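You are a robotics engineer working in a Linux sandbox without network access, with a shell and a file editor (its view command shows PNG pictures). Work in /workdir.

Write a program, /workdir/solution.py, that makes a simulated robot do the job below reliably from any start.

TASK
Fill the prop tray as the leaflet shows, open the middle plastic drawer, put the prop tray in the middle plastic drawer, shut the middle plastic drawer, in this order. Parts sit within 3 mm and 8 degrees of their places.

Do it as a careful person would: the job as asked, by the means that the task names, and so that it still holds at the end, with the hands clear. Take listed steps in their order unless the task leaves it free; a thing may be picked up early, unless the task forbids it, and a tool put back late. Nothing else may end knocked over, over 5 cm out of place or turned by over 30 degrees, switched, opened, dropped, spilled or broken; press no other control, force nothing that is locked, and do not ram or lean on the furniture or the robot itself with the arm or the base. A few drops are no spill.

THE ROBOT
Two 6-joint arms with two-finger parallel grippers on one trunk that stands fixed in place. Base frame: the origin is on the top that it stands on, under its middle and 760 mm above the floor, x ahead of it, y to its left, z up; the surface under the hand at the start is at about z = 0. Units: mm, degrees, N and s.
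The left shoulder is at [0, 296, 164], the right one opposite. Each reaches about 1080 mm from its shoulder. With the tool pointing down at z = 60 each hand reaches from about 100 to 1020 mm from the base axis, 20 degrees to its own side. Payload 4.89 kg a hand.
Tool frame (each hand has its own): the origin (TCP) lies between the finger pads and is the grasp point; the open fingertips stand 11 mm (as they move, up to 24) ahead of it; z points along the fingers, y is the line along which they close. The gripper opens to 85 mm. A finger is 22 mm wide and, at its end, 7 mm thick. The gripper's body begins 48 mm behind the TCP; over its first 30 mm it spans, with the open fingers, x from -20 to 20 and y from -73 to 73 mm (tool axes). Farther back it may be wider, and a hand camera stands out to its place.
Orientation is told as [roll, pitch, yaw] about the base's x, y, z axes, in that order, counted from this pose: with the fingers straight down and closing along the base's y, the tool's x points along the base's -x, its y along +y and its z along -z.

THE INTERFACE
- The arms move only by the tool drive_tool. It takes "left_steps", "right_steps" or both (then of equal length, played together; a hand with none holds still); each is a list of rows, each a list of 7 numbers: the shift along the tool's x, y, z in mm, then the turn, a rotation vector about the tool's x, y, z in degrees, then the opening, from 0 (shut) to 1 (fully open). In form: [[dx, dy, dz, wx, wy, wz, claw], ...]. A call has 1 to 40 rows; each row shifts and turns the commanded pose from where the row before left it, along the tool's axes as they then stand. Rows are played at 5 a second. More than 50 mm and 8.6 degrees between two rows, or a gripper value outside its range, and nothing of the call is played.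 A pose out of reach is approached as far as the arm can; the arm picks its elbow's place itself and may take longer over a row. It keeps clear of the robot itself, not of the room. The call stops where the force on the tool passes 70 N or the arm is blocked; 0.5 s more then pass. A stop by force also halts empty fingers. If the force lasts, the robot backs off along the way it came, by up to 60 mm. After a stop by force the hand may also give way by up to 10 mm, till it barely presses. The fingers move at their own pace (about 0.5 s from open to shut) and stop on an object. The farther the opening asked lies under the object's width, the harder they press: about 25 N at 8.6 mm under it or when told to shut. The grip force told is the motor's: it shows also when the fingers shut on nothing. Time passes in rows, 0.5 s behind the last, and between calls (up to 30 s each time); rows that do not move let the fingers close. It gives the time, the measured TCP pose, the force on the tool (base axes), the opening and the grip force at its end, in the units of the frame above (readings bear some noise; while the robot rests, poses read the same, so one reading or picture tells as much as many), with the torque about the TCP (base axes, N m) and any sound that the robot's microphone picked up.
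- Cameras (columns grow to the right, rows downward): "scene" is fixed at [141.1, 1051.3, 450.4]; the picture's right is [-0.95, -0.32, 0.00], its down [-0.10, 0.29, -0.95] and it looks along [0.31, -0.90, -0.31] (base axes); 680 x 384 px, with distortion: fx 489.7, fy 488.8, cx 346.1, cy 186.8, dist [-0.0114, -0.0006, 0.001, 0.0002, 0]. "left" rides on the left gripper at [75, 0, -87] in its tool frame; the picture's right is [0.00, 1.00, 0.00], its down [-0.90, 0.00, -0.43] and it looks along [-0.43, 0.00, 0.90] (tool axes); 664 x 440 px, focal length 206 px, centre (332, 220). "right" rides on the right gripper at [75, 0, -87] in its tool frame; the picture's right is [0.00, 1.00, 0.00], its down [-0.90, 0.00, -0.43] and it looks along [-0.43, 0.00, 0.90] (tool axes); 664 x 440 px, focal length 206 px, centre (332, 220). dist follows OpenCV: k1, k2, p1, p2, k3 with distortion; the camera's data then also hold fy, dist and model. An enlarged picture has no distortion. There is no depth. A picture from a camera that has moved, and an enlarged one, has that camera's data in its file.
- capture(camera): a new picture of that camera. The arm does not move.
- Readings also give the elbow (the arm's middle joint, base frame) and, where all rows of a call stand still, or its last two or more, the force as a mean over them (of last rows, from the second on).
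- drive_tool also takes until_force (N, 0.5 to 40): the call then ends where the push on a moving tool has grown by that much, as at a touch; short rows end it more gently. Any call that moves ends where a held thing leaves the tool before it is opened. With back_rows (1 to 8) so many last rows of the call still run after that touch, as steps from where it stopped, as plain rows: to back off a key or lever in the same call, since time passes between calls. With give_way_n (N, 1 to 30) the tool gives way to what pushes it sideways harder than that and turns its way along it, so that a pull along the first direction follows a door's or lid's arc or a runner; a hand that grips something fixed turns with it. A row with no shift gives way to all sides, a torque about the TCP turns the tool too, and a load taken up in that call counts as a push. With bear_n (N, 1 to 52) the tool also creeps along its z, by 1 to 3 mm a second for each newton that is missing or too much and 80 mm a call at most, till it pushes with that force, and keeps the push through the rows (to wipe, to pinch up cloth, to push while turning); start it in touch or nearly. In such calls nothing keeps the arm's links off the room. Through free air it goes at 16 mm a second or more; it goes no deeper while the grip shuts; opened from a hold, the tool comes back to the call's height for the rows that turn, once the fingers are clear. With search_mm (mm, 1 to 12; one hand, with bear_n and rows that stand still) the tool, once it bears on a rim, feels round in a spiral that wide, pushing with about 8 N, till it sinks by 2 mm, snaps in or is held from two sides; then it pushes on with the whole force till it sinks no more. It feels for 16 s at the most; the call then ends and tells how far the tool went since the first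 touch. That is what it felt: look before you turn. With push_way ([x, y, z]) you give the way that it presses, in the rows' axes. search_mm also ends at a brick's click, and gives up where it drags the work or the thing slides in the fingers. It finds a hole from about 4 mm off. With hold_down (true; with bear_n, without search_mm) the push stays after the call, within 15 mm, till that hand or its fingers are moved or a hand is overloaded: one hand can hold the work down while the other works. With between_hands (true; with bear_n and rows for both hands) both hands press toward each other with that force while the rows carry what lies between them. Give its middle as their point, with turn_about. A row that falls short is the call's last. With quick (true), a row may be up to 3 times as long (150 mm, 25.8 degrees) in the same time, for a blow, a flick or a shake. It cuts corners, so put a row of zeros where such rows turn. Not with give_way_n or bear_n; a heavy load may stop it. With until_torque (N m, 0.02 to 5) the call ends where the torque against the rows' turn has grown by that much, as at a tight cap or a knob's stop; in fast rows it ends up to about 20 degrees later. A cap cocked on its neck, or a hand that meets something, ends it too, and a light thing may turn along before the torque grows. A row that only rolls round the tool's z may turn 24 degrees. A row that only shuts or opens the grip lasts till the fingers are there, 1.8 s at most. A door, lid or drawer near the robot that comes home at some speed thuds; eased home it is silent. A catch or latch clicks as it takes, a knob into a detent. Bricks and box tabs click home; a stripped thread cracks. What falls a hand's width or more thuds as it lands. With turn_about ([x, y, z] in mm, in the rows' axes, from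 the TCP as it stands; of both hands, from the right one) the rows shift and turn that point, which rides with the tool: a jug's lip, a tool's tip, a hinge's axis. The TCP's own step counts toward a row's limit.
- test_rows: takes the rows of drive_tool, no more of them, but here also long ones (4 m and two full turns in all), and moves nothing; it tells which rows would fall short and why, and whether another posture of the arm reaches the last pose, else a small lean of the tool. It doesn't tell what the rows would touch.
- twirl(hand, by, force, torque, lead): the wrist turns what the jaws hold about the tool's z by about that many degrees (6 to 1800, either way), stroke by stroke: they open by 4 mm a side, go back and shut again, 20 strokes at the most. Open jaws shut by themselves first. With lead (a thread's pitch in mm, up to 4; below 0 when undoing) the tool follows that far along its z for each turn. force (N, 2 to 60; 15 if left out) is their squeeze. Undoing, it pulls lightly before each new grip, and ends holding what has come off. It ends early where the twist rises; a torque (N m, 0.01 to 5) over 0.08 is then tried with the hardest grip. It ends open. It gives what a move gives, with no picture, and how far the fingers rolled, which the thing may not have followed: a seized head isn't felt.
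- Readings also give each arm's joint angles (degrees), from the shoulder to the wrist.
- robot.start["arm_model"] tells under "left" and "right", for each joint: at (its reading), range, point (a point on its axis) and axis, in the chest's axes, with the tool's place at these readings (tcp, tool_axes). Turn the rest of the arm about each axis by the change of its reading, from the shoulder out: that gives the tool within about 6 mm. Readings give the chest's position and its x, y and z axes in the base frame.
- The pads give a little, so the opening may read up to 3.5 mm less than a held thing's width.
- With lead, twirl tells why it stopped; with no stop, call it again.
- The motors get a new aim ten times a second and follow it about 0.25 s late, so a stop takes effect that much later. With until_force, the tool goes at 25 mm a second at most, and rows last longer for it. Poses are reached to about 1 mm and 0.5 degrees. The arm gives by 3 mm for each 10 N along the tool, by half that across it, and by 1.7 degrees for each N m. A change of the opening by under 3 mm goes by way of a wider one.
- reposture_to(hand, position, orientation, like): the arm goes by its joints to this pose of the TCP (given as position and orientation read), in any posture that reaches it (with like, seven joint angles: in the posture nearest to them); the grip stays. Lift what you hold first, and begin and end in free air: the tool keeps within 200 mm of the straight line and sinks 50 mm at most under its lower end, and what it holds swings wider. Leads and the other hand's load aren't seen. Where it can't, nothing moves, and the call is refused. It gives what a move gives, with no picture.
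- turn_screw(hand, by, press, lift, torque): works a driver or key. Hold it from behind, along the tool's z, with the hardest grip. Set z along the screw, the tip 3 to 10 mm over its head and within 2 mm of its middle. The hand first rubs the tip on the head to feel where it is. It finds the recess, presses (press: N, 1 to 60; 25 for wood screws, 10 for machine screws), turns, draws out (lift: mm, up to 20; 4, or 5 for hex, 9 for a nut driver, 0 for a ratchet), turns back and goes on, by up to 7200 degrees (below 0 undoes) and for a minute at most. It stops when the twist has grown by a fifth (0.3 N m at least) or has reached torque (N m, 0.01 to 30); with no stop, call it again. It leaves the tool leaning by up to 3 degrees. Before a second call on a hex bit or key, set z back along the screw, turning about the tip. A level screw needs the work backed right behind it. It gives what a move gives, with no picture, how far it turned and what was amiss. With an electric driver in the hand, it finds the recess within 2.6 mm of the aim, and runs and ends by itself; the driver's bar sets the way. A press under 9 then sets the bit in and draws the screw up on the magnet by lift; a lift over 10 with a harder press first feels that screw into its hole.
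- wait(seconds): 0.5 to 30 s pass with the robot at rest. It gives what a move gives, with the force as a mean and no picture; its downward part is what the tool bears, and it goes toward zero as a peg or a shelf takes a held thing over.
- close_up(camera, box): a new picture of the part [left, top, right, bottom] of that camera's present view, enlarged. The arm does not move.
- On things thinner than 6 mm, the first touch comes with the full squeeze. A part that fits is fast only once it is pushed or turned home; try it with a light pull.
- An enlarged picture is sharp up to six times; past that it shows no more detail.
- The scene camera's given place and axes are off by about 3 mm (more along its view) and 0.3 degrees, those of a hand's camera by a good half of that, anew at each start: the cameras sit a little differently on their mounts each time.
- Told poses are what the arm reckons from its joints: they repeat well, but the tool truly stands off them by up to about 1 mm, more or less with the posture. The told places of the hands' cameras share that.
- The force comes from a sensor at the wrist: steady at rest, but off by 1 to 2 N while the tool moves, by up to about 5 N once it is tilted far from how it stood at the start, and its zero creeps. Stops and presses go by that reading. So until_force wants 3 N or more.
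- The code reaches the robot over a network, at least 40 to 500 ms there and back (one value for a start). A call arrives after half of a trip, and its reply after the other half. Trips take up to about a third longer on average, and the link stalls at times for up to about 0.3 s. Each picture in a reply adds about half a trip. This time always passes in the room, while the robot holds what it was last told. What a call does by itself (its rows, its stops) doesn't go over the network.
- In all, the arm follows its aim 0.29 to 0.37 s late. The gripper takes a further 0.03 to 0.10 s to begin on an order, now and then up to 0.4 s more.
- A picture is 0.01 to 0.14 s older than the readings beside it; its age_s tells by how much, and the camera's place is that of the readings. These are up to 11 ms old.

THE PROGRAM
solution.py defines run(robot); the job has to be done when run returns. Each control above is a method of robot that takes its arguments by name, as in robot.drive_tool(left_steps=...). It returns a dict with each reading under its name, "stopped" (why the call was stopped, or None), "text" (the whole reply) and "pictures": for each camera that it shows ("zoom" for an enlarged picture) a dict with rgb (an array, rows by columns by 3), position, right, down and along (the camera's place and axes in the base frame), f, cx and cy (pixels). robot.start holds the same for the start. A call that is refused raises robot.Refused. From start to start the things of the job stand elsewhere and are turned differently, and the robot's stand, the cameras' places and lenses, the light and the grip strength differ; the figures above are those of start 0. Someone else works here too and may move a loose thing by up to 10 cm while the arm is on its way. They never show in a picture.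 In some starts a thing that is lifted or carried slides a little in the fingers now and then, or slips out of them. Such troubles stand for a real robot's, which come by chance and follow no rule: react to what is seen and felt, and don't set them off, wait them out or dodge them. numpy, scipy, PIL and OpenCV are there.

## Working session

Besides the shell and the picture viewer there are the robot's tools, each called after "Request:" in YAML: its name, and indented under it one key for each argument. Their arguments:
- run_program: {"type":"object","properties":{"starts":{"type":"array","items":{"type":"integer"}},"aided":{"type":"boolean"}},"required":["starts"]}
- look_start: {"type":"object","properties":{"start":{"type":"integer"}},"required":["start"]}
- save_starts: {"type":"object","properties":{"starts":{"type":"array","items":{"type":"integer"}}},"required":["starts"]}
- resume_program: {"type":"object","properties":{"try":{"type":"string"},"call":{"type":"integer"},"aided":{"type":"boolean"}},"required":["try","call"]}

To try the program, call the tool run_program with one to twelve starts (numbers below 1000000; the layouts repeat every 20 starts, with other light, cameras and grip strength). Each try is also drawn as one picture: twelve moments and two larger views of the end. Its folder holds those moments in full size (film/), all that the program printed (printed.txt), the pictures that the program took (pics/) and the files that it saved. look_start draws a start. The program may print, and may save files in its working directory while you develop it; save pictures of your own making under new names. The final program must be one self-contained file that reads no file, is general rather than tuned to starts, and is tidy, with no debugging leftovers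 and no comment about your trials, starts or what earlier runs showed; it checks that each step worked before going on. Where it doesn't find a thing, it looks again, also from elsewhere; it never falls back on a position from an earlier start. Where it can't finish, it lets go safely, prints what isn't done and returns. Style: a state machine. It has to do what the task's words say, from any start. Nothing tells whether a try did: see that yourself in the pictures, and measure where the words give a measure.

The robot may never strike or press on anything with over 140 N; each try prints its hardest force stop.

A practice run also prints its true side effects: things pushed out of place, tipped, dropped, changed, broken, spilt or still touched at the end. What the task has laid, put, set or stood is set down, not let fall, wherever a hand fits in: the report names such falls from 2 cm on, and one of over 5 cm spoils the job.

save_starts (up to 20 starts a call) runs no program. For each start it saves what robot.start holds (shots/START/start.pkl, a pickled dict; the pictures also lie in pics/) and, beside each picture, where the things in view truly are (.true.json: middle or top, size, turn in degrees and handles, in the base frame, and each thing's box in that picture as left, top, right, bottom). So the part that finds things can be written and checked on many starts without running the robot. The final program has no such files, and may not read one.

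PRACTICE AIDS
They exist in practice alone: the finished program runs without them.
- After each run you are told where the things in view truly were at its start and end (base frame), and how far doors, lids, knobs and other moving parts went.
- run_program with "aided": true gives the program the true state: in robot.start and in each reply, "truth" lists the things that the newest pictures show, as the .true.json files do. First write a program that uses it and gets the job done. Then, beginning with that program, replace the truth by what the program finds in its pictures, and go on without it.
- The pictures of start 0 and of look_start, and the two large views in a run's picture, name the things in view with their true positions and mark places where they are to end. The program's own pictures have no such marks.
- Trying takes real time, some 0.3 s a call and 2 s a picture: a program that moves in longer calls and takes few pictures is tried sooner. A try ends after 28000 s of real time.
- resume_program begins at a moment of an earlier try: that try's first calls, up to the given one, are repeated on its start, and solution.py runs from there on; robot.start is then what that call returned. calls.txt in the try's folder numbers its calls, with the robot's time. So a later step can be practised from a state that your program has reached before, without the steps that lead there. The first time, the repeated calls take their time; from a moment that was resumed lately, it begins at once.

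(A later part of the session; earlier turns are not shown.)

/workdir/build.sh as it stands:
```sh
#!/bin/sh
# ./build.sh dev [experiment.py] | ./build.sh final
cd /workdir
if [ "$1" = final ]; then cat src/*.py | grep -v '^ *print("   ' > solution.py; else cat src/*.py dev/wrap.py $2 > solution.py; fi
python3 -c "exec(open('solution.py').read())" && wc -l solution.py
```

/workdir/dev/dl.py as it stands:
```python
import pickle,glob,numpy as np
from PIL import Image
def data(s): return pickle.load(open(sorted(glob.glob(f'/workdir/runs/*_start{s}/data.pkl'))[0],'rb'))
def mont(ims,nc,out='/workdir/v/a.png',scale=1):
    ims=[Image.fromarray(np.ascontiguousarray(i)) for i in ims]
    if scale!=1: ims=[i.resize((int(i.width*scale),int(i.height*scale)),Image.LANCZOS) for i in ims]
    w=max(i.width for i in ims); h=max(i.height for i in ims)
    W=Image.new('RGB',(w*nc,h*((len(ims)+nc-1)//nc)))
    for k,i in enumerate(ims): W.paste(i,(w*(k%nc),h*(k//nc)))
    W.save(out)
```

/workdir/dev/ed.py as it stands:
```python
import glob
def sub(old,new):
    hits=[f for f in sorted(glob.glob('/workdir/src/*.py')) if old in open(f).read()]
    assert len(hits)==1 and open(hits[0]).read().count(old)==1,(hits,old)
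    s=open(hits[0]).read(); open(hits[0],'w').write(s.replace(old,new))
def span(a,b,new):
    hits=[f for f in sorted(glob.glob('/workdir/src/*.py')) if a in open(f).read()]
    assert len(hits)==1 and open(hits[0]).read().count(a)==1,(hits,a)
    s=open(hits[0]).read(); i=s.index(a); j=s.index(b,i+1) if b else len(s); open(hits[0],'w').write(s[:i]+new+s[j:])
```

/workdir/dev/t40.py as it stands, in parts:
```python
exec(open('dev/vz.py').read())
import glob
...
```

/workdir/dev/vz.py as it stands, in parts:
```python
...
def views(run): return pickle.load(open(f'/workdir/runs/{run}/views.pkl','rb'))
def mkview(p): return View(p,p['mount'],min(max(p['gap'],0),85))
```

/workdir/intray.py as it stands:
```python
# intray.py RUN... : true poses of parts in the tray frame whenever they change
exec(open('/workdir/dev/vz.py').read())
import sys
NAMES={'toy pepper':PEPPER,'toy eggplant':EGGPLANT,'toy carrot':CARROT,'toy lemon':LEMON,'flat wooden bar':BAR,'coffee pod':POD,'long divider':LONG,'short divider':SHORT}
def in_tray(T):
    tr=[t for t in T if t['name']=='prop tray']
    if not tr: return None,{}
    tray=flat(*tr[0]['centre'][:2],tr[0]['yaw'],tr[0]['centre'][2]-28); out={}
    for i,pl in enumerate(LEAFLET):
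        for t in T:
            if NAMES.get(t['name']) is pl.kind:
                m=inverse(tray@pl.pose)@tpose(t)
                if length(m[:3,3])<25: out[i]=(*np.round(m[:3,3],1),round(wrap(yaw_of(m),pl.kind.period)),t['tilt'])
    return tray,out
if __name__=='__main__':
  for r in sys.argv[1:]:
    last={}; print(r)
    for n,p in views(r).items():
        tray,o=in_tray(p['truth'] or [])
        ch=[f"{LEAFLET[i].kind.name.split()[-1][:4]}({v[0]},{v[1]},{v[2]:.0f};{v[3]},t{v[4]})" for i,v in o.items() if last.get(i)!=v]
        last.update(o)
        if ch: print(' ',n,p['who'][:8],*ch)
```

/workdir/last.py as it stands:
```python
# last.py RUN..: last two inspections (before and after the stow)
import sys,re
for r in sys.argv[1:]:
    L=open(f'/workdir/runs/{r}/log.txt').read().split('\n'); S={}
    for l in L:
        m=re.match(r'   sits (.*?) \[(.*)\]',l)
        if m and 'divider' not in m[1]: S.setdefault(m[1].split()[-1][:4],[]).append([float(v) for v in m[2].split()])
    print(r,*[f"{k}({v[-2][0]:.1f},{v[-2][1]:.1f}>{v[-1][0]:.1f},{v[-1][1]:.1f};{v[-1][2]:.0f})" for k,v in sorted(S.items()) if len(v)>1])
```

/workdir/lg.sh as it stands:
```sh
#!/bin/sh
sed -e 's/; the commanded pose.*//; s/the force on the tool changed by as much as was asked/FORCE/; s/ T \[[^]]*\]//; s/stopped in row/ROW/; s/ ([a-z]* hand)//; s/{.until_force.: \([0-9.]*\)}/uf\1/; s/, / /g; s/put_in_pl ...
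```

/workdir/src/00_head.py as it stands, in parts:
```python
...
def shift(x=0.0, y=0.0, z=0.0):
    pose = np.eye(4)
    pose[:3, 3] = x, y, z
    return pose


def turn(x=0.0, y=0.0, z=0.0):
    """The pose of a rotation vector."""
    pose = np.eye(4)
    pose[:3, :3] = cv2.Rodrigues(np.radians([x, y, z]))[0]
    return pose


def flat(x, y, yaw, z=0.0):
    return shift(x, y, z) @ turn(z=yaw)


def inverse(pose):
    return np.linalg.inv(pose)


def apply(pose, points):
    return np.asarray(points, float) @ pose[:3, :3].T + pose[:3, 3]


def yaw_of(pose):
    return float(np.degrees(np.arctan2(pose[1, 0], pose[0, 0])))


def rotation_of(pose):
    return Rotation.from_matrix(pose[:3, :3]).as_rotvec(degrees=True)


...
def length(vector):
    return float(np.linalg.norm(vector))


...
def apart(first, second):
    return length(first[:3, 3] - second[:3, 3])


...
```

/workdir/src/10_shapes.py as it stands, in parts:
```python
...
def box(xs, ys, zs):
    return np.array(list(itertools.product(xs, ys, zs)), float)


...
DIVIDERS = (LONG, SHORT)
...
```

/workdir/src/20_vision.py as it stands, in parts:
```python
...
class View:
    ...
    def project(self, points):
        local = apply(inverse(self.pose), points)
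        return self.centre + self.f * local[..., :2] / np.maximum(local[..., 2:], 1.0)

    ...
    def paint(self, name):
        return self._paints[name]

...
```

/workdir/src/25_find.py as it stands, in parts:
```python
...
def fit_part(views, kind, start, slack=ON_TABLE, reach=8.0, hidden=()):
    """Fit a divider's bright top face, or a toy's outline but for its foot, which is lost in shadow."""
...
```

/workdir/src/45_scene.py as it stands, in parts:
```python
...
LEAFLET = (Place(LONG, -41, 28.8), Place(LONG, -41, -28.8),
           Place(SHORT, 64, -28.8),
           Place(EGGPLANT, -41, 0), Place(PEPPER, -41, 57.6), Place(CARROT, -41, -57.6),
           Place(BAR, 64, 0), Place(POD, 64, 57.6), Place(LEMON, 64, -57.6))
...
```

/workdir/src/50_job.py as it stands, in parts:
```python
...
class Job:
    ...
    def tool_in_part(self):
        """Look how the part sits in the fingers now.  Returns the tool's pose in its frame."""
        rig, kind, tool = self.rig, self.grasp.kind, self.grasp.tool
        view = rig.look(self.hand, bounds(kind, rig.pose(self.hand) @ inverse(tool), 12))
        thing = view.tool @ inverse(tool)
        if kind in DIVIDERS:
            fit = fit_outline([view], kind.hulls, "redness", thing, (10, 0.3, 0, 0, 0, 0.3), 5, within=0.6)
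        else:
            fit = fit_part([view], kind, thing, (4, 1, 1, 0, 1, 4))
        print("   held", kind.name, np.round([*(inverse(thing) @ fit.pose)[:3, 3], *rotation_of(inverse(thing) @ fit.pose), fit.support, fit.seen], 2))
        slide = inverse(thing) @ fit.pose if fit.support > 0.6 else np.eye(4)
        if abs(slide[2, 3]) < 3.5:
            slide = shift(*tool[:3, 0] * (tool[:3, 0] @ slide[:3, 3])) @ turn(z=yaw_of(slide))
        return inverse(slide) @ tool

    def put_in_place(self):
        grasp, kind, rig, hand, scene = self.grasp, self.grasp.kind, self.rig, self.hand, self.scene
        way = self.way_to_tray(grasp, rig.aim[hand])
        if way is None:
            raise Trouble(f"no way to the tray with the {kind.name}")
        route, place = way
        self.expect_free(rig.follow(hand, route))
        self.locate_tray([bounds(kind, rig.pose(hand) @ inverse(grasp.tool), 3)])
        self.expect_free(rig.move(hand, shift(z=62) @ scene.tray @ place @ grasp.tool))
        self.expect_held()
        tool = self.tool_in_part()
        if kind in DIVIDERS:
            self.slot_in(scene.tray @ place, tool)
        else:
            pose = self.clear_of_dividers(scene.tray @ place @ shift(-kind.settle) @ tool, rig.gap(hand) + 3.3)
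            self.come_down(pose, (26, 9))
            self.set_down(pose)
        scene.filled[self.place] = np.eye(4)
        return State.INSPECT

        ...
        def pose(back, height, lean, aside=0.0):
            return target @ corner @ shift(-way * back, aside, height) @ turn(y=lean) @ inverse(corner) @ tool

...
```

```bash
cd /workdir && for r in 022_start34 022_start35 022_start37; do ./lg.sh $r 140 | grep -v '^     off' | grep -B4 -A12 'held wooden' | grep -v -E 'state|inspect/go'; echo; done; ./lg.sh 022_start35 140 | grep -v '^     off' | grep -B4 -A12 'held coffee' | grep -v -E 'state|inspect/go'
```

```text
#158 pic put/locate_tray ('flat wooden bar' [284.0 7.0 135.0] 37.0 0)
   tray [-0.14  0.29 -0.    1.    0.82]
#159 278.4 put r n5  [299.8 16.9 99.5] [0.2 -0.2 37.3] F [-0.1 0.4 0.4] gap 32.0 20.1 
#160 pic put/tool_in_part ('flat wooden bar' [299.0 17.0 73.0] 37.0 0)
   held wooden bar [-0.89 -0.31 -0.98 -0.   -0.25  0.38  1.    0.44]
#161 280.6 put/come_down/feel_to r n6 uf5.0 [298.5 16.4 71.9] [0.2 -0.2 37.3] F [0.0 0.7 0.8] gap 32.0 19.8 
#162 282.2 put/come_down/feel_to r n4 uf5.0 [298.4 16.4 54.9] [0.2 -0.2 37.3] F [-0.3 0.3 0.6] gap 32.0 19.8 
#163 284.5 put/set_down r n8 uf3 [298.1 16.8 46.3] [0.2 -0.2 37.3] F [0.3 0.7 0.3] gap 32.0 19.3 
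   set [-0.32  0.09 -0.19]
#164 285.7 put/set_down/grip r n2  [298.0 16.8 46.1] [0.2 -0.2 37.3] F [0.2 0.7 0.0] gap 32.0 6.5 
#165 286.9 put/set_down/let_go/grip r n2  [298.0 16.8 46.1] [0.2 -0.2 37.3] F [-0.1 0.7 0.4] gap 35.6 0.1 
#166 289.3 put/set_down/let_go r n8  [297.9 16.8 96.4] [0.2 -0.2 37.3] F [0.1 0.5 -0.2] gap 35.6 0.0 
#169 pic inspect/locate_tray ('flat wooden bar' [298.0 17.0 12.0] 37.0 0)
   tray [ 0.24  0.01 -0.01  1.    0.94]

#203 pic put/locate_tray ('flat wooden bar' [289.0 51.0 133.0] 91.0 0)
   tray [-1.06 -0.82  0.04  1.    0.79]
#204 341.1 put r n9  [287.9 -58.8 97.8] [-0.2 0.0 89.9] F [-0.1 0.3 -0.7] gap 32.0 41.1 
#205 pic put/tool_in_part ('flat wooden bar' [288.0 -58.0 70.0] 90.0 0)
   held wooden bar [-1.34  0.45 -1.6   0.   -0.31  0.52  0.85  0.46]
#206 343.1 put/come_down/feel_to r n6 uf5.0 [287.5 -57.5 72.6] [-0.2 0.0 89.9] F [-0.4 -0.1 -0.4] gap 32.0 40.9 
#207 344.7 put/come_down/feel_to r n4 uf5.0 [287.9 -57.1 55.7] [-0.2 0.0 89.5] F [0.1 0.2 -0.2] gap 32.0 40.9 
#208 347.0 put/set_down r n8 uf3 [287.8 -57.0 46.0] [-0.2 0.0 89.4] F [0.9 -0.5 -0.1] gap 32.0 40.9 
   set [-0.29  0.81 -0.49]
#209 348.0 put/set_down/grip r n2  [287.8 -57.0 45.9] [-0.2 0.0 89.4] F [0.5 -0.5 -0.4] gap 32.0 18.1 
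#210 349.1 put/set_down/let_go/grip r n2  [287.8 -57.0 45.8] [-0.2 0.0 89.4] F [0.4 -0.7 -0.4] gap 35.2 0.2 
#211 351.3 put/set_down/let_go r n8  [287.2 -57.5 96.1] [-0.2 0.0 89.4] F [0.2 0.2 -0.3] gap 35.2 0.1 
#214 pic inspect/locate_tray ('prop tray' [288.0 5.0 28.0] -90.0 0) ('toy carrot' [231.0 48.0 24.0] -90.0 0) ('flat wooden bar' [287.0 -57.0
   tray [ 0.26 -0.93 -0.3   1.    0.9 ]

#172 pic put/locate_tray ('flat wooden bar' [288.0 -54.0 133.0] 91.0 0)
   tray [-0.03  0.67 -0.02  1.    0.82]
#173 308.9 put r n5  [289.2 -73.8 99.5] [0.2 -0.3 -88.8] F [0.4 0.5 0.5] gap 32.0 26.8 
#174 pic put/tool_in_part ('flat wooden bar' [289.0 -74.0 74.0] 91.0 0)
   held wooden bar [ 0.89 -0.07 -0.59 -0.    0.28  0.    1.    0.43]
#175 311.0 put/come_down/feel_to r n6 uf5.0 [289.2 -72.6 72.7] [-0.1 0.2 -88.8] F [0.4 0.1 0.5] gap 32.0 26.8 
#176 312.5 put/come_down/feel_to r n4 uf5.0 [289.8 -72.1 55.3] [0.0 0.2 -88.8] F [0.2 0.3 0.3] gap 32.0 26.8 
#177 314.9 put/set_down r n8 uf3 [289.7 -72.4 46.3] [-0.1 0.2 -88.8] F [0.4 0.3 0.2] gap 32.0 26.8 
   set [ 0.27  0.39 -0.19]
#178 316.0 put/set_down/grip r n2  [289.7 -72.4 46.2] [-0.1 0.2 -88.8] F [0.6 0.4 0.0] gap 32.0 11.2 
#179 317.3 put/set_down/let_go/grip r n2  [289.7 -72.4 46.1] [-0.1 0.2 -88.8] F [0.3 0.7 0.4] gap 35.3 0.0 
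#180 319.7 put/set_down/let_go r n8  [289.1 -72.6 96.4] [0.0 0.2 -88.8] F [0.6 0.6 0.1] gap 35.3 0.0 
#183 pic inspect/locate_tray ('flat wooden bar' [289.0 -72.0 12.0] 91.0 0)
   tray [-0.04 -0.39  0.02  1.    0.94]

#247 pic put/locate_tray ('coffee pod' [288.0 51.0 138.0] 7.0 0)
   tray [0.65 0.74 0.26 1.   0.74]
#248 420.0 put l n9  [345.6 -59.9 109.9] [0.0 0.3 90.1] F [-0.3 0.5 0.3] gap 45.2 39.5 
#249 pic put/tool_in_part ('coffee pod' [345.0 -60.0 88.0] 7.0 0)
   held coffee pod [ 3.32  0.19 -2.47  0.    2.82 -0.    0.98  0.68]
#250 422.4 put/come_down/feel_to l n8 uf5.0 [345.9 -63.2 74.1] [0.0 0.3 90.1] F [-0.4 0.3 0.5] gap 45.2 40.4 
#251 423.8 put/come_down/feel_to l n4 uf5.0 [346.1 -63.3 56.9] [0.0 0.3 90.1] F [-0.2 -0.1 -0.4] gap 45.2 40.4 
#252 426.4 put/set_down l n8 uf3 [345.9 -63.4 47.8] [0.0 0.3 90.1] F [-0.1 0.6 0.7] gap 45.2 40.8 ROW 8: FORCE
#253 427.2 put/set_down l n1  [345.8 -63.6 49.0] [0.0 0.3 90.1] F [0.0 0.1 -0.3] gap 45.2 40.9 
   set [ 0.05 -0.63  0.98]
#254 428.3 put/set_down/grip l n2  [345.8 -63.6 48.9] [0.0 0.3 90.1] F [0.2 -0.1 -0.4] gap 45.2 14.5 
#255 429.6 put/set_down/let_go/grip l n2  [345.7 -63.6 48.9] [0.0 0.3 90.1] F [-0.1 -0.3 -0.3] gap 49.1 0.1 
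#256 431.8 put/set_down/let_go l n8  [345.5 -63.4 98.9] [-0.1 0.3 90.1] F [0.0 0.6 -0.2] gap 49.1 0.1 
#259 pic inspect/locate_tray ('coffee pod' [346.0 -63.0 26.0] 7.0 0)
```

```bash
cd /workdir && cat > dev/t41.py <<'E'
exec(open('/workdir/intray.py').read().split("if __name__")[0])
import glob
res={}
for f in sorted(glob.glob('runs/01[78]*/views.pkl')+glob.glob('runs/02*/views.pkl')):
    run=f.split('/')[1]; V=views(run)
    for k,p in V.items():
        if not p['who'].endswith('tool_in_part') or p['place']<3 or not p.get('truth'): continue
        kind=LEAFLET[p['place']].kind; v=mkview(p); thing=v.tool@inverse(p['tool'])
        t=[t for t in p['truth'] if NAMES.get(t['name']) is kind and length(np.array(t['centre'])-thing[:3,3])<15]
        if not t: continue
        def loc(pos): return (v.tool[:3,:3].T@(np.array(pos)-thing[:3,3]))[[0,2]]
        a=fit_part([v],kind,thing,(4,1,1,0,1,4)); b=fit_part([v],kind,thing,(4,1,0,0,0,4)); c=fit_part([v],kind,thing,(4,1,0,0,1,4))
        res.setdefault(kind.name,[]).append([*loc(t[0]['centre']),*loc(a.pose[:3,3]),loc(b.pose[:3,3])[0],loc(c.pose[:3,3])[0],a.support,b.support])
for k,r in res.items():
    r=np.array(r); print(k,len(r),'true x,z mean',r[:,:2].mean(0),'sd',r[:,:2].std(0),'sup',r[:,6:].min(0))
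    for n,j in (('free',2),('fixed',4),('pitch',5)): e=r[:,j]-r[:,0]; print('   ',n,'err mean %.2f sd %.2f max %.2f'%(e.mean(),e.std(),np.abs(e).max()))
    print('    z fit',r[:,3].mean().round(2),r[:,3].std().round(2),' big:',[list(np.round(x[:5],1)) for x in r if max(abs(x[:2]-np.median(r[:,:2],0)))>2])
E
python3 dev/t41.py | sed 's/np.float64//g'
```

```text
eggplant 14 true x,z mean [-0.27 -0.13] sd [0.6  0.38] sup [0.83 0.79]
    free err mean 0.17 sd 0.71 max 1.68
    fixed err mean 0.34 sd 0.61 max 1.44
    pitch err mean 0.30 sd 0.55 max 1.21
    z fit 0.4 0.47  big: []
pepper 14 true x,z mean [ 0.23 -0.01] sd [1.42 0.32] sup [0.87 0.87]
    free err mean 0.59 sd 0.71 max 1.93
    fixed err mean 0.53 sd 0.83 max 2.24
    pitch err mean 0.63 sd 0.81 max 2.24
    z fit 0.11 0.4  big: [[(3.8), (0.2), (5.1), (0.1), (5.1)]]
carrot 14 true x,z mean [0.44 0.18] sd [0.81 0.32] sup [0.89 0.84]
    free err mean -0.12 sd 0.81 max 1.64
    fixed err mean -0.18 sd 0.75 max 1.68
    pitch err mean -0.11 sd 0.82 max 1.71
    z fit -0.71 0.47  big: []
wooden bar 13 true x,z mean [-0.05  0.09] sd [0.96 0.82] sup [0.85 0.83]
    free err mean -0.60 sd 1.13 max 2.56
    fixed err mean 0.23 sd 1.29 max 3.43
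    pitch err mean 0.25 sd 1.34 max 3.54
    z fit 0.8 0.34  big: [[(-0.7), (2.6), (1.3), (1.6), (2.7)], [(-2.1), (0.2), (-1.3), (0.8), (-0.5)]]
coffee pod 18 true x,z mean [ 0.2  -0.01] sd [0.59 0.47] sup [0.6  0.52]
    free err mean -1.56 sd 1.49 max 3.54
    fixed err mean 0.36 sd 1.25 max 4.12
    pitch err mean 0.58 sd 1.48 max 3.31
    z fit 2.29 0.85  big: []
lemon 5 true x,z mean [-0.17  0.38] sd [0.52 0.6 ] sup [0.58 0.49]
    free err mean -0.68 sd 0.51 max 1.25
    fixed err mean 0.02 sd 0.73 max 1.17
    pitch err mean -0.02 sd 0.67 max 0.96
    z fit 0.77 0.35  big: []
```

```bash
cd /workdir && python3 - <<'E'
exec(open('dev/ed.py').read())
span('''        else:
            fit = fit_part([view], kind, thing, (4, 1, 1, 0, 1, 4))''','    def put_in_place','''        else:
            fit = fit_part([view], kind, thing, (4, 1, 1, 0, 1, 4))
            if fit.support > 0.6 and abs((fit.pose - thing)[2, 3]) > 4.5:
                return inverse(fit.pose) @ view.tool
            fit = fit_part([view], kind, thing, (4, 1, 0, 0, 0, 4))
        print("   held", kind.name, np.round([*(inverse(thing) @ fit.pose)[:3, 3], *rotation_of(inverse(thing) @ fit.pose), fit.support, fit.seen], 2))
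        slide = inverse(thing) @ fit.pose if fit.support > 0.5 else np.eye(4)
        along = tool[:3, 0] @ slide[:3, 3]
        if kind not in DIVIDERS and abs(along) < 2:  # hardly more than the picture is sure of
            along *= 0.4
        return inverse(shift(*along * tool[:3, 0]) @ turn(z=yaw_of(slide))) @ tool

''')
E
cat > dev/e14.py <<'E'
def experiment(job):
    """resumed with the tray full, drawer shut"""
    job.place=LEAFLET[8]; job.scene.filled={p:np.eye(4) for p in LEAFLET}; job.run()
E
./build.sh dev dev/e14.py; ./lg.sh 022_start34 100 | grep -B14 -A2 'state OPEN' | grep '^#'
```

```text
1856 solution.py
#219 387.4 inspect/go_over_tray/bring/travel l n7  [212.2 -47.8 160.0] [0.1 -0.1 -142.6] F [-0.3 -0.
#220 pic inspect/locate_tray ('toy lemon' [334.0 -29.0 29.0] -142.0 0)
#221 392.9 rawer/locate_cabinet/look_down_front/hover/bring/park/travel l n21  [380.5 429.3 400.0] [
```

Request:
resume_program:
  try: "022_start34"
  call: 221
  aided: true

```text
start 34: the program ran to its end; ended at 596 s after 64 calls; force stops 0; side effects: none; picture: runs/023_start34/film.png
truly, at the start (base frame, mm): prop tray middle [252.0, -18.0, 28.0], turned 37.0 degrees; long divider middle [460.0, 81.0, 22.0], turned -109.0 degrees; long divider middle [503.0, 67.0, 22.0], turned -109.0 degrees; short divider middle [545.0, 52.0, 22.0], turned -109.0 degrees; toy carrot middle [356.0, -426.0, 20.0], turned 81.0 degrees; toy eggplant middle [252.0, -226.0, 16.0], turned -159.0 degrees; toy pepper middle [614.0, -199.0, 22.0], turned 149.0 degrees; toy lemon middle [446.0, -481.0, 25.0], turned 31.0 degrees; flat wooden bar middle [574.0, -368.0, 8.0], turned -54.0 degrees; coffee pod middle [320.0, -312.0, 22.0], turned 152.0 degrees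; toy carrot middle [327.0, 330.0, 20.0], turned 115.0 degrees; toy eggplant middle [261.0, 205.0, 16.0], turned 134.0 degrees; toy lemon middle [475.0, 216.0, 25.0], turned -150.0 degrees; coffee pod middle [408.0, 370.0, 22.0], turned -3.0 degrees; middle plastic drawer middle [802.0, -483.0, 136.0], slid to 0.0 (shut 0.0, open 210.0); middle plastic drawer inside top [761.0, -458.0, 122.0], turned -122.0 degrees
truly, at the end (base frame, mm): prop tray middle [761.0, -456.0, 150.0], turned -121.0 degrees; long divider middle [806.0, -437.0, 136.0], turned 58.0 degrees; short divider middle [703.0, -495.0, 136.0], turned 59.0 degrees; toy carrot middle [733.0, -391.0, 146.0], turned -122.0 degrees; toy eggplant middle [781.0, -422.0, 142.0], turned -122.0 degrees; toy pepper middle [831.0, -451.0, 149.0], turned -121.0 degrees; toy lemon middle [446.0, -481.0, 25.0], turned 31.0 degrees; flat wooden bar middle [726.0, -511.0, 134.0], turned -122.0 degrees; coffee pod middle [777.0, -540.0, 149.0], turned -91.0 degrees; toy carrot middle [327.0, 330.0, 20.0], turned 115.0 degrees; toy eggplant middle [261.0, 205.0, 16.0], turned 134.0 degrees; toy lemon middle [678.0, -480.0, 152.0], turned 59.0 degrees; coffee pod middle [408.0, 370.0, 22.0], turned -3.0 degrees; middle plastic drawer middle [802.0, -483.0, 136.0], slid to -0.0 (shut 0.0, open 210.0); marker cap middle [453.0, -313.0, 10.0], turned -124.0 degrees; marker middle [481.0, -272.0, 9.0], turned -124.0 degrees
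truly, parts that move: middle plastic drawer slides from 0 (shut) to 210 (open) mm: 0 at the start, 0 to 204.1 on the way, -0 at the end
The job is done.
```

```bash
cd /workdir; ls runs/023_start34 runs/023_start34/film; grep -l "truly" -r runs/023_start34 | head; python3 last.py 023_start34; ./lg.sh 023_start34 170 | grep -v '^     off' | sed 's/experiment\///' | sed -n '/state STOW/,$p' | grep -v sits
```

```text
runs/023_start34:
calls.txt
film
film.png
log.txt
pics
printed.txt
solution.py
views.pkl

runs/023_start34/film:
00_0s.png
01_26s.png
02_60s.png
03_84s.png
04_107s.png
05_137s.png
06_185s.png
07_232s.png
08_295s.png
09_377s.png
10_497s.png
11_596s.png
runs/023_start34/solution.py
023_start34 bar(-0.0,-0.5>0.1,-1.1;-0) carr(-0.4,-0.3>0.0,-0.3;-0) eggp(0.1,-0.3>0.7,-1.3;-0) lemo(-1.1,-0.1>-1.1,-0.8;1) pepp(-0.3,-0.0>0.1,-0.9;0) pod(-1.1,0.3>-1.2,-1.1;0)
   state STOW
#27 462.6 stow/locate_drawer/hover/bring/park/travel l n28  [379.1 429.9 399.8] [0.0 0.0 0.1] F [-1.0 0.3 0.0] gap 38.4 0.1 
#28 465.0 stow/locate_drawer/hover/bring/travel r n8  [575.9 -345.1 330.2] [0.1 -0.2 -31.4] F [-0.5 0.9 0.5] gap 85.2 0.1 
#29 pic stow/locate_drawer ('middle plastic drawer' [627.0 -376.0 136.0] 204.1 None)
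   drawer [ 1.03  0.19 -0.03  0.85]
#30 470.7 stow/bring/travel r n23  [221.7 15.0 160.1] [-0.4 0.1 127.0] F [0.2 0.7 0.3] gap 85.2 0.1 
#31 pic stow/locate_tray
   tray [-0.15  0.1   0.04  1.    0.78]
#32 473.1 stow r n7  [267.6 -7.5 94.1] [0.0 -0.1 127.0] F [-0.2 0.9 0.3] gap 20.4 0.0 
#33 474.9 stow/come_down/feel_to r n5 uf5.0 [267.6 -7.2 69.4] [-0.1 -0.1 127.4] F [0.2 0.6 0.2] gap 20.0 0.1 
#34 476.2 stow/come_down/feel_to r n3 uf5.0 [267.3 -8.0 54.6] [0.0 0.0 127.5] F [0.0 1.0 0.7] gap 20.0 0.1 
#35 477.6 stow/grip r n2  [267.3 -8.0 54.6] [-0.1 -0.1 127.4] F [0.1 0.9 0.3] gap 6.0 19.6 
#36 483.2 stow/carry_tray/glide r n24  [266.9 -8.5 159.5] [-0.1 -0.1 127.5] F [0.5 0.5 -3.4] gap 6.0 19.6 
#37 488.7 stow/carry_tray/glide r n24  [266.5 -8.0 263.4] [-0.2 -0.1 127.0] F [-0.1 0.4 -3.6] gap 6.0 19.5 
#38 496.5 stow/carry_tray/glide r n35  [347.7 -51.4 263.9] [-0.2 -0.1 95.3] F [-0.1 1.2 -3.4] gap 6.0 19.2 
#39 504.3 stow/carry_tray/glide r n35  [419.1 -110.2 263.2] [-0.4 0.0 63.2] F [-0.1 1.1 -3.0] gap 6.0 18.6 
#40 512.1 stow/carry_tray/glide r n35  [477.1 -182.5 263.1] [-0.3 -0.1 31.6] F [0.1 1.6 -3.4] gap 6.0 19.2 
#41 519.9 stow/carry_tray/glide r n35  [521.8 -265.3 262.5] [-0.3 0.1 -0.2] F [0.0 1.2 -3.0] gap 6.0 19.9 
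#42 527.6 stow/carry_tray/glide r n35  [549.8 -356.2 261.5] [-0.1 0.0 -31.4] F [-0.4 1.0 -2.9] gap 6.0 19.6 
#43 pic stow/carry_tray ('prop tray' [562.0 -337.0 235.0] -121.0 1) ('long divider' [559.0 -287.0 221.0] 59.0 1) ('long divider' [607.0 -317.0 220.0] 58.0 1) (
   carried [ 1.55  0.37 -1.   -0.31  0.    0.1   0.94  0.57]
#44 530.4 stow/carry_tray/glide r n9 uf5 [572.3 -369.0 249.4] [0.1 -0.3 -31.4] F [-0.3 0.8 -2.8] gap 6.0 18.9 
#45 534.0 stow/carry_tray/glide r n14 uf5 [572.8 -369.5 194.7] [0.1 -0.3 -31.4] F [0.5 0.9 -2.4] gap 6.0 19.3 
#46 538.9 stow/carry_tray r n23 uf4 [573.1 -368.6 177.4] [0.2 -0.3 -31.4] F [0.2 0.9 -2.4] gap 6.0 19.7 ROW 21: FORCE
   stowed [-0.26  0.02  0.2 ]
#47 540.2 stow/carry_tray/let_go/grip r n2  [573.1 -368.6 177.4] [0.2 -0.3 -31.4] F [-0.3 1.0 0.1] gap 18.0 0.1 
#48 542.6 stow/carry_tray/let_go r n8  [572.7 -368.4 227.6] [0.2 -0.3 -31.4] F [0.3 1.2 -0.2] gap 18.0 0.0 
   state INSPECT
#49 544.2 inspect/go_over_tray/bring/grip r n2  [572.8 -368.4 227.4] [0.2 -0.3 -31.4] F [0.1 0.6 -0.2] gap 85.2 0.2 
#50 546.0 inspect/go_over_tray/bring/travel r n5  [623.6 -374.0 281.2] [-0.1 0.0 -31.4] F [0.1 1.1 0.4] gap 85.2 0.0 
#51 pic inspect/locate_tray ('prop tray' [586.0 -349.0 150.0] -121.0 0) ('long divider' [583.0 -299.0 136.0] 59.0 0) ('long divider' [631.0 -329.0 136.0] 58.0 
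   tray [-0.79  0.33  0.08  0.75  0.76]
   state SHUT
#52 549.9 shut_drawer/bring/park/travel r n10  [399.8 -378.6 399.6] [-0.3 0.0 -0.3] F [0.1 0.8 0.1] gap 85.2 0.0 
#53 551.5 shut_drawer/bring/grip l n2  [379.3 429.9 399.8] [0.0 0.0 0.0] F [-0.2 -0.1 0.0] gap 0.0 14.9 
#54 557.9 shut_drawer/bring/travel l n28  [426.4 -254.0 200.6] [0.3 -70.0 -31.9] F [0.5 0.5 -2.6] gap 0.0 14.6 
#55 564.0 shut_drawer/glide l n27 uf8 [465.6 -277.8 187.5] [0.3 -70.1 -31.9] F [-1.6 1.1 -0.8] gap 0.0 9.9 
#56 570.0 shut_drawer/glide l n26 uf8 [543.0 -325.4 188.3] [0.2 -70.0 -31.9] F [-1.9 0.5 -1.8] gap 0.0 10.0 
#57 576.0 shut_drawer/glide l n26 uf8 [620.6 -372.6 188.6] [0.3 -70.0 -31.9] F [-1.9 1.7 -2.0] gap 0.0 9.5 
#58 580.5 shut_drawer/glide l n19 uf8 [633.2 -380.8 188.4] [0.2 -70.1 -31.9] F [-1.7 0.5 -0.2] gap 0.0 9.9 
   pushed [ 0.76 -0.16  1.16]
#59 582.1 shut_drawer l n4  [593.5 -355.7 205.3] [0.2 -70.0 -31.9] F [0.7 -0.2 -2.7] gap 0.0 14.4 
#60 589.4 e_out/locate_cabinet/look_down_front/hover/bring/park/travel l n32  [379.1 429.4 399.6] [-0.2 0.0 0.3] F [-0.4 0.3 -0.4] gap 0.0 14.9 
#61 592.5 handle_out/locate_cabinet/look_down_front/hover/bring/travel r n12  [716.8 -432.8 375.7] [-0.3 0.2 -31.4] F [-0.5 1.2 0.1] gap 85.2 0.0 
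#62 pic riment/shut_drawer/handle_out/locate_cabinet/look_down_front ('prop tray' [761.0 -456.0 150.0] -121.0 0) ('long divider' [757.0 -407.0 136.0] 59.0 0) ('long divid
   cabinet [ 0.35 -0.38  0.03  0.89]
#63 pic shut_drawer/handle_out
   handle out 0.5
   state WITHDRAW
#64 596.2 withdraw/park/travel r n12  [399.7 -379.1 400.2] [-0.3 0.0 -0.3] F [0.7 0.7 -0.1] gap 85.2 0.0 
The job is done.
  cpu 6.203656327
```

```bash
cd /workdir; rm -rf dev/src_023; cp -r src dev/src_023; ./lg.sh 022_start32 110 | grep -E 'pic (survey|search)|^[A-Z]' | head -40 | cut -c1-40 | tr '\n' '|'; python3 - <<'E'
exec(open('dev/vz.py').read())
V=views('022_start32'); ks=[k for k in V if V[k]['who'].startswith('survey') and 'calib' not in V[k]['who']]
T=flat(649,-392,5,7.5); ims=[]; seen=[]
for k in ks:
    v=mkview(V[k]); 
    if any(apart(v.pose,s)<20 for s in seen): continue
    seen.append(v.pose)
    u,w=v.project(T[:3,3]).astype(int)
    if not(0<u<664 and 0<w<440): continue
    im=(v.rgb*255).astype(np.uint8); m=v.paint('blue')[max(w-30,0):w+30,max(u-30,0):u+30].sum()
    im=np.pad(im,((100,100),(100,100),(0,0)))[w+60:w+140,u+60:u+140]; im=cv2.resize(im,(320,320),interpolation=cv2.INTER_CUBIC); cv2.putText(im,f'{k} {m}',(5,20),0,.6,(0,255,0),1); ims.append(im)
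mont(ims,5); print(inverse(V[ks[-1]]['cabinet'])@T, V[ks[-1]]['cabinet'])
E
```

```text
#4 pic survey/_calibrate ('prop tray' [2|#5 pic survey|#7 pic survey|#10 pic survey/_calibrate|#11 pic survey|#13 pic survey|#15 pic survey/look_down_front|#17 pic survey|PICK: the pepper is not where it was|#135 pic search|#137 pic search|#139 pic search|ADJUST: pepper [-1.9  1.1  0.3]|PICK: no wooden bar is in sight and in r|#200 pic survey|#202 pic survey|#205 pic survey|#207 pic survey|ADJUST: carrot [-2.   0.9 -0. ]|PICK: no wooden bar is in sight and in r|#228 pic survey|#230 pic survey|#232 pic survey|#234 pic survey|#237 pic survey|#239 pic survey|#241 pic survey|#243 pic survey|PICK: no wooden bar is in sight and in r|#250 pic survey|#252 pic survey|#254 pic survey|#256 pic survey|#259 pic survey|#261 pic survey|#263 pic survey|#265 pic survey|PICK: no wooden bar is in sight and in r|#272 pic survey|#274 pic survey|[[ 0.73 -0.68  0.   38.58]
 [ 0.68  0.73  0.   16.63]
 [ 0.    0.    1.    7.5 ]
 [ 0.    0.    0.    1.  ]] [[   0.79    0.62    0.    608.37]
 [  -0.62    0.79    0.   -381.3 ]
 [   0.      0.      1.      0.  ]
 [   0.      0.      0.      1.  ]]
```

View /workdir/v/a.png

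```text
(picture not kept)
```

```bash
cd /workdir
python3 - <<'E'
exec(open('dev/vz.py').read())
V=views('022_start32'); C=V[207]['cabinet']; ims=[]
g=apply(C,box(np.arange(100,-400,-1.),np.arange(300,-300,-1.),(8,))).reshape(500,600,3)
for k in (205,241):
    v=mkview(V[k]); px=v.project(g).astype(np.float32)
    im=cv2.remap((v.rgb*255).astype(np.uint8),px,None,cv2.INTER_CUBIC)
    for x in range(0,500,100): cv2.line(im,(295,x),(305,x),(0,255,255),1)
    ims.append(im)
mont(ims,2)
E
```

```text
(no output)
```

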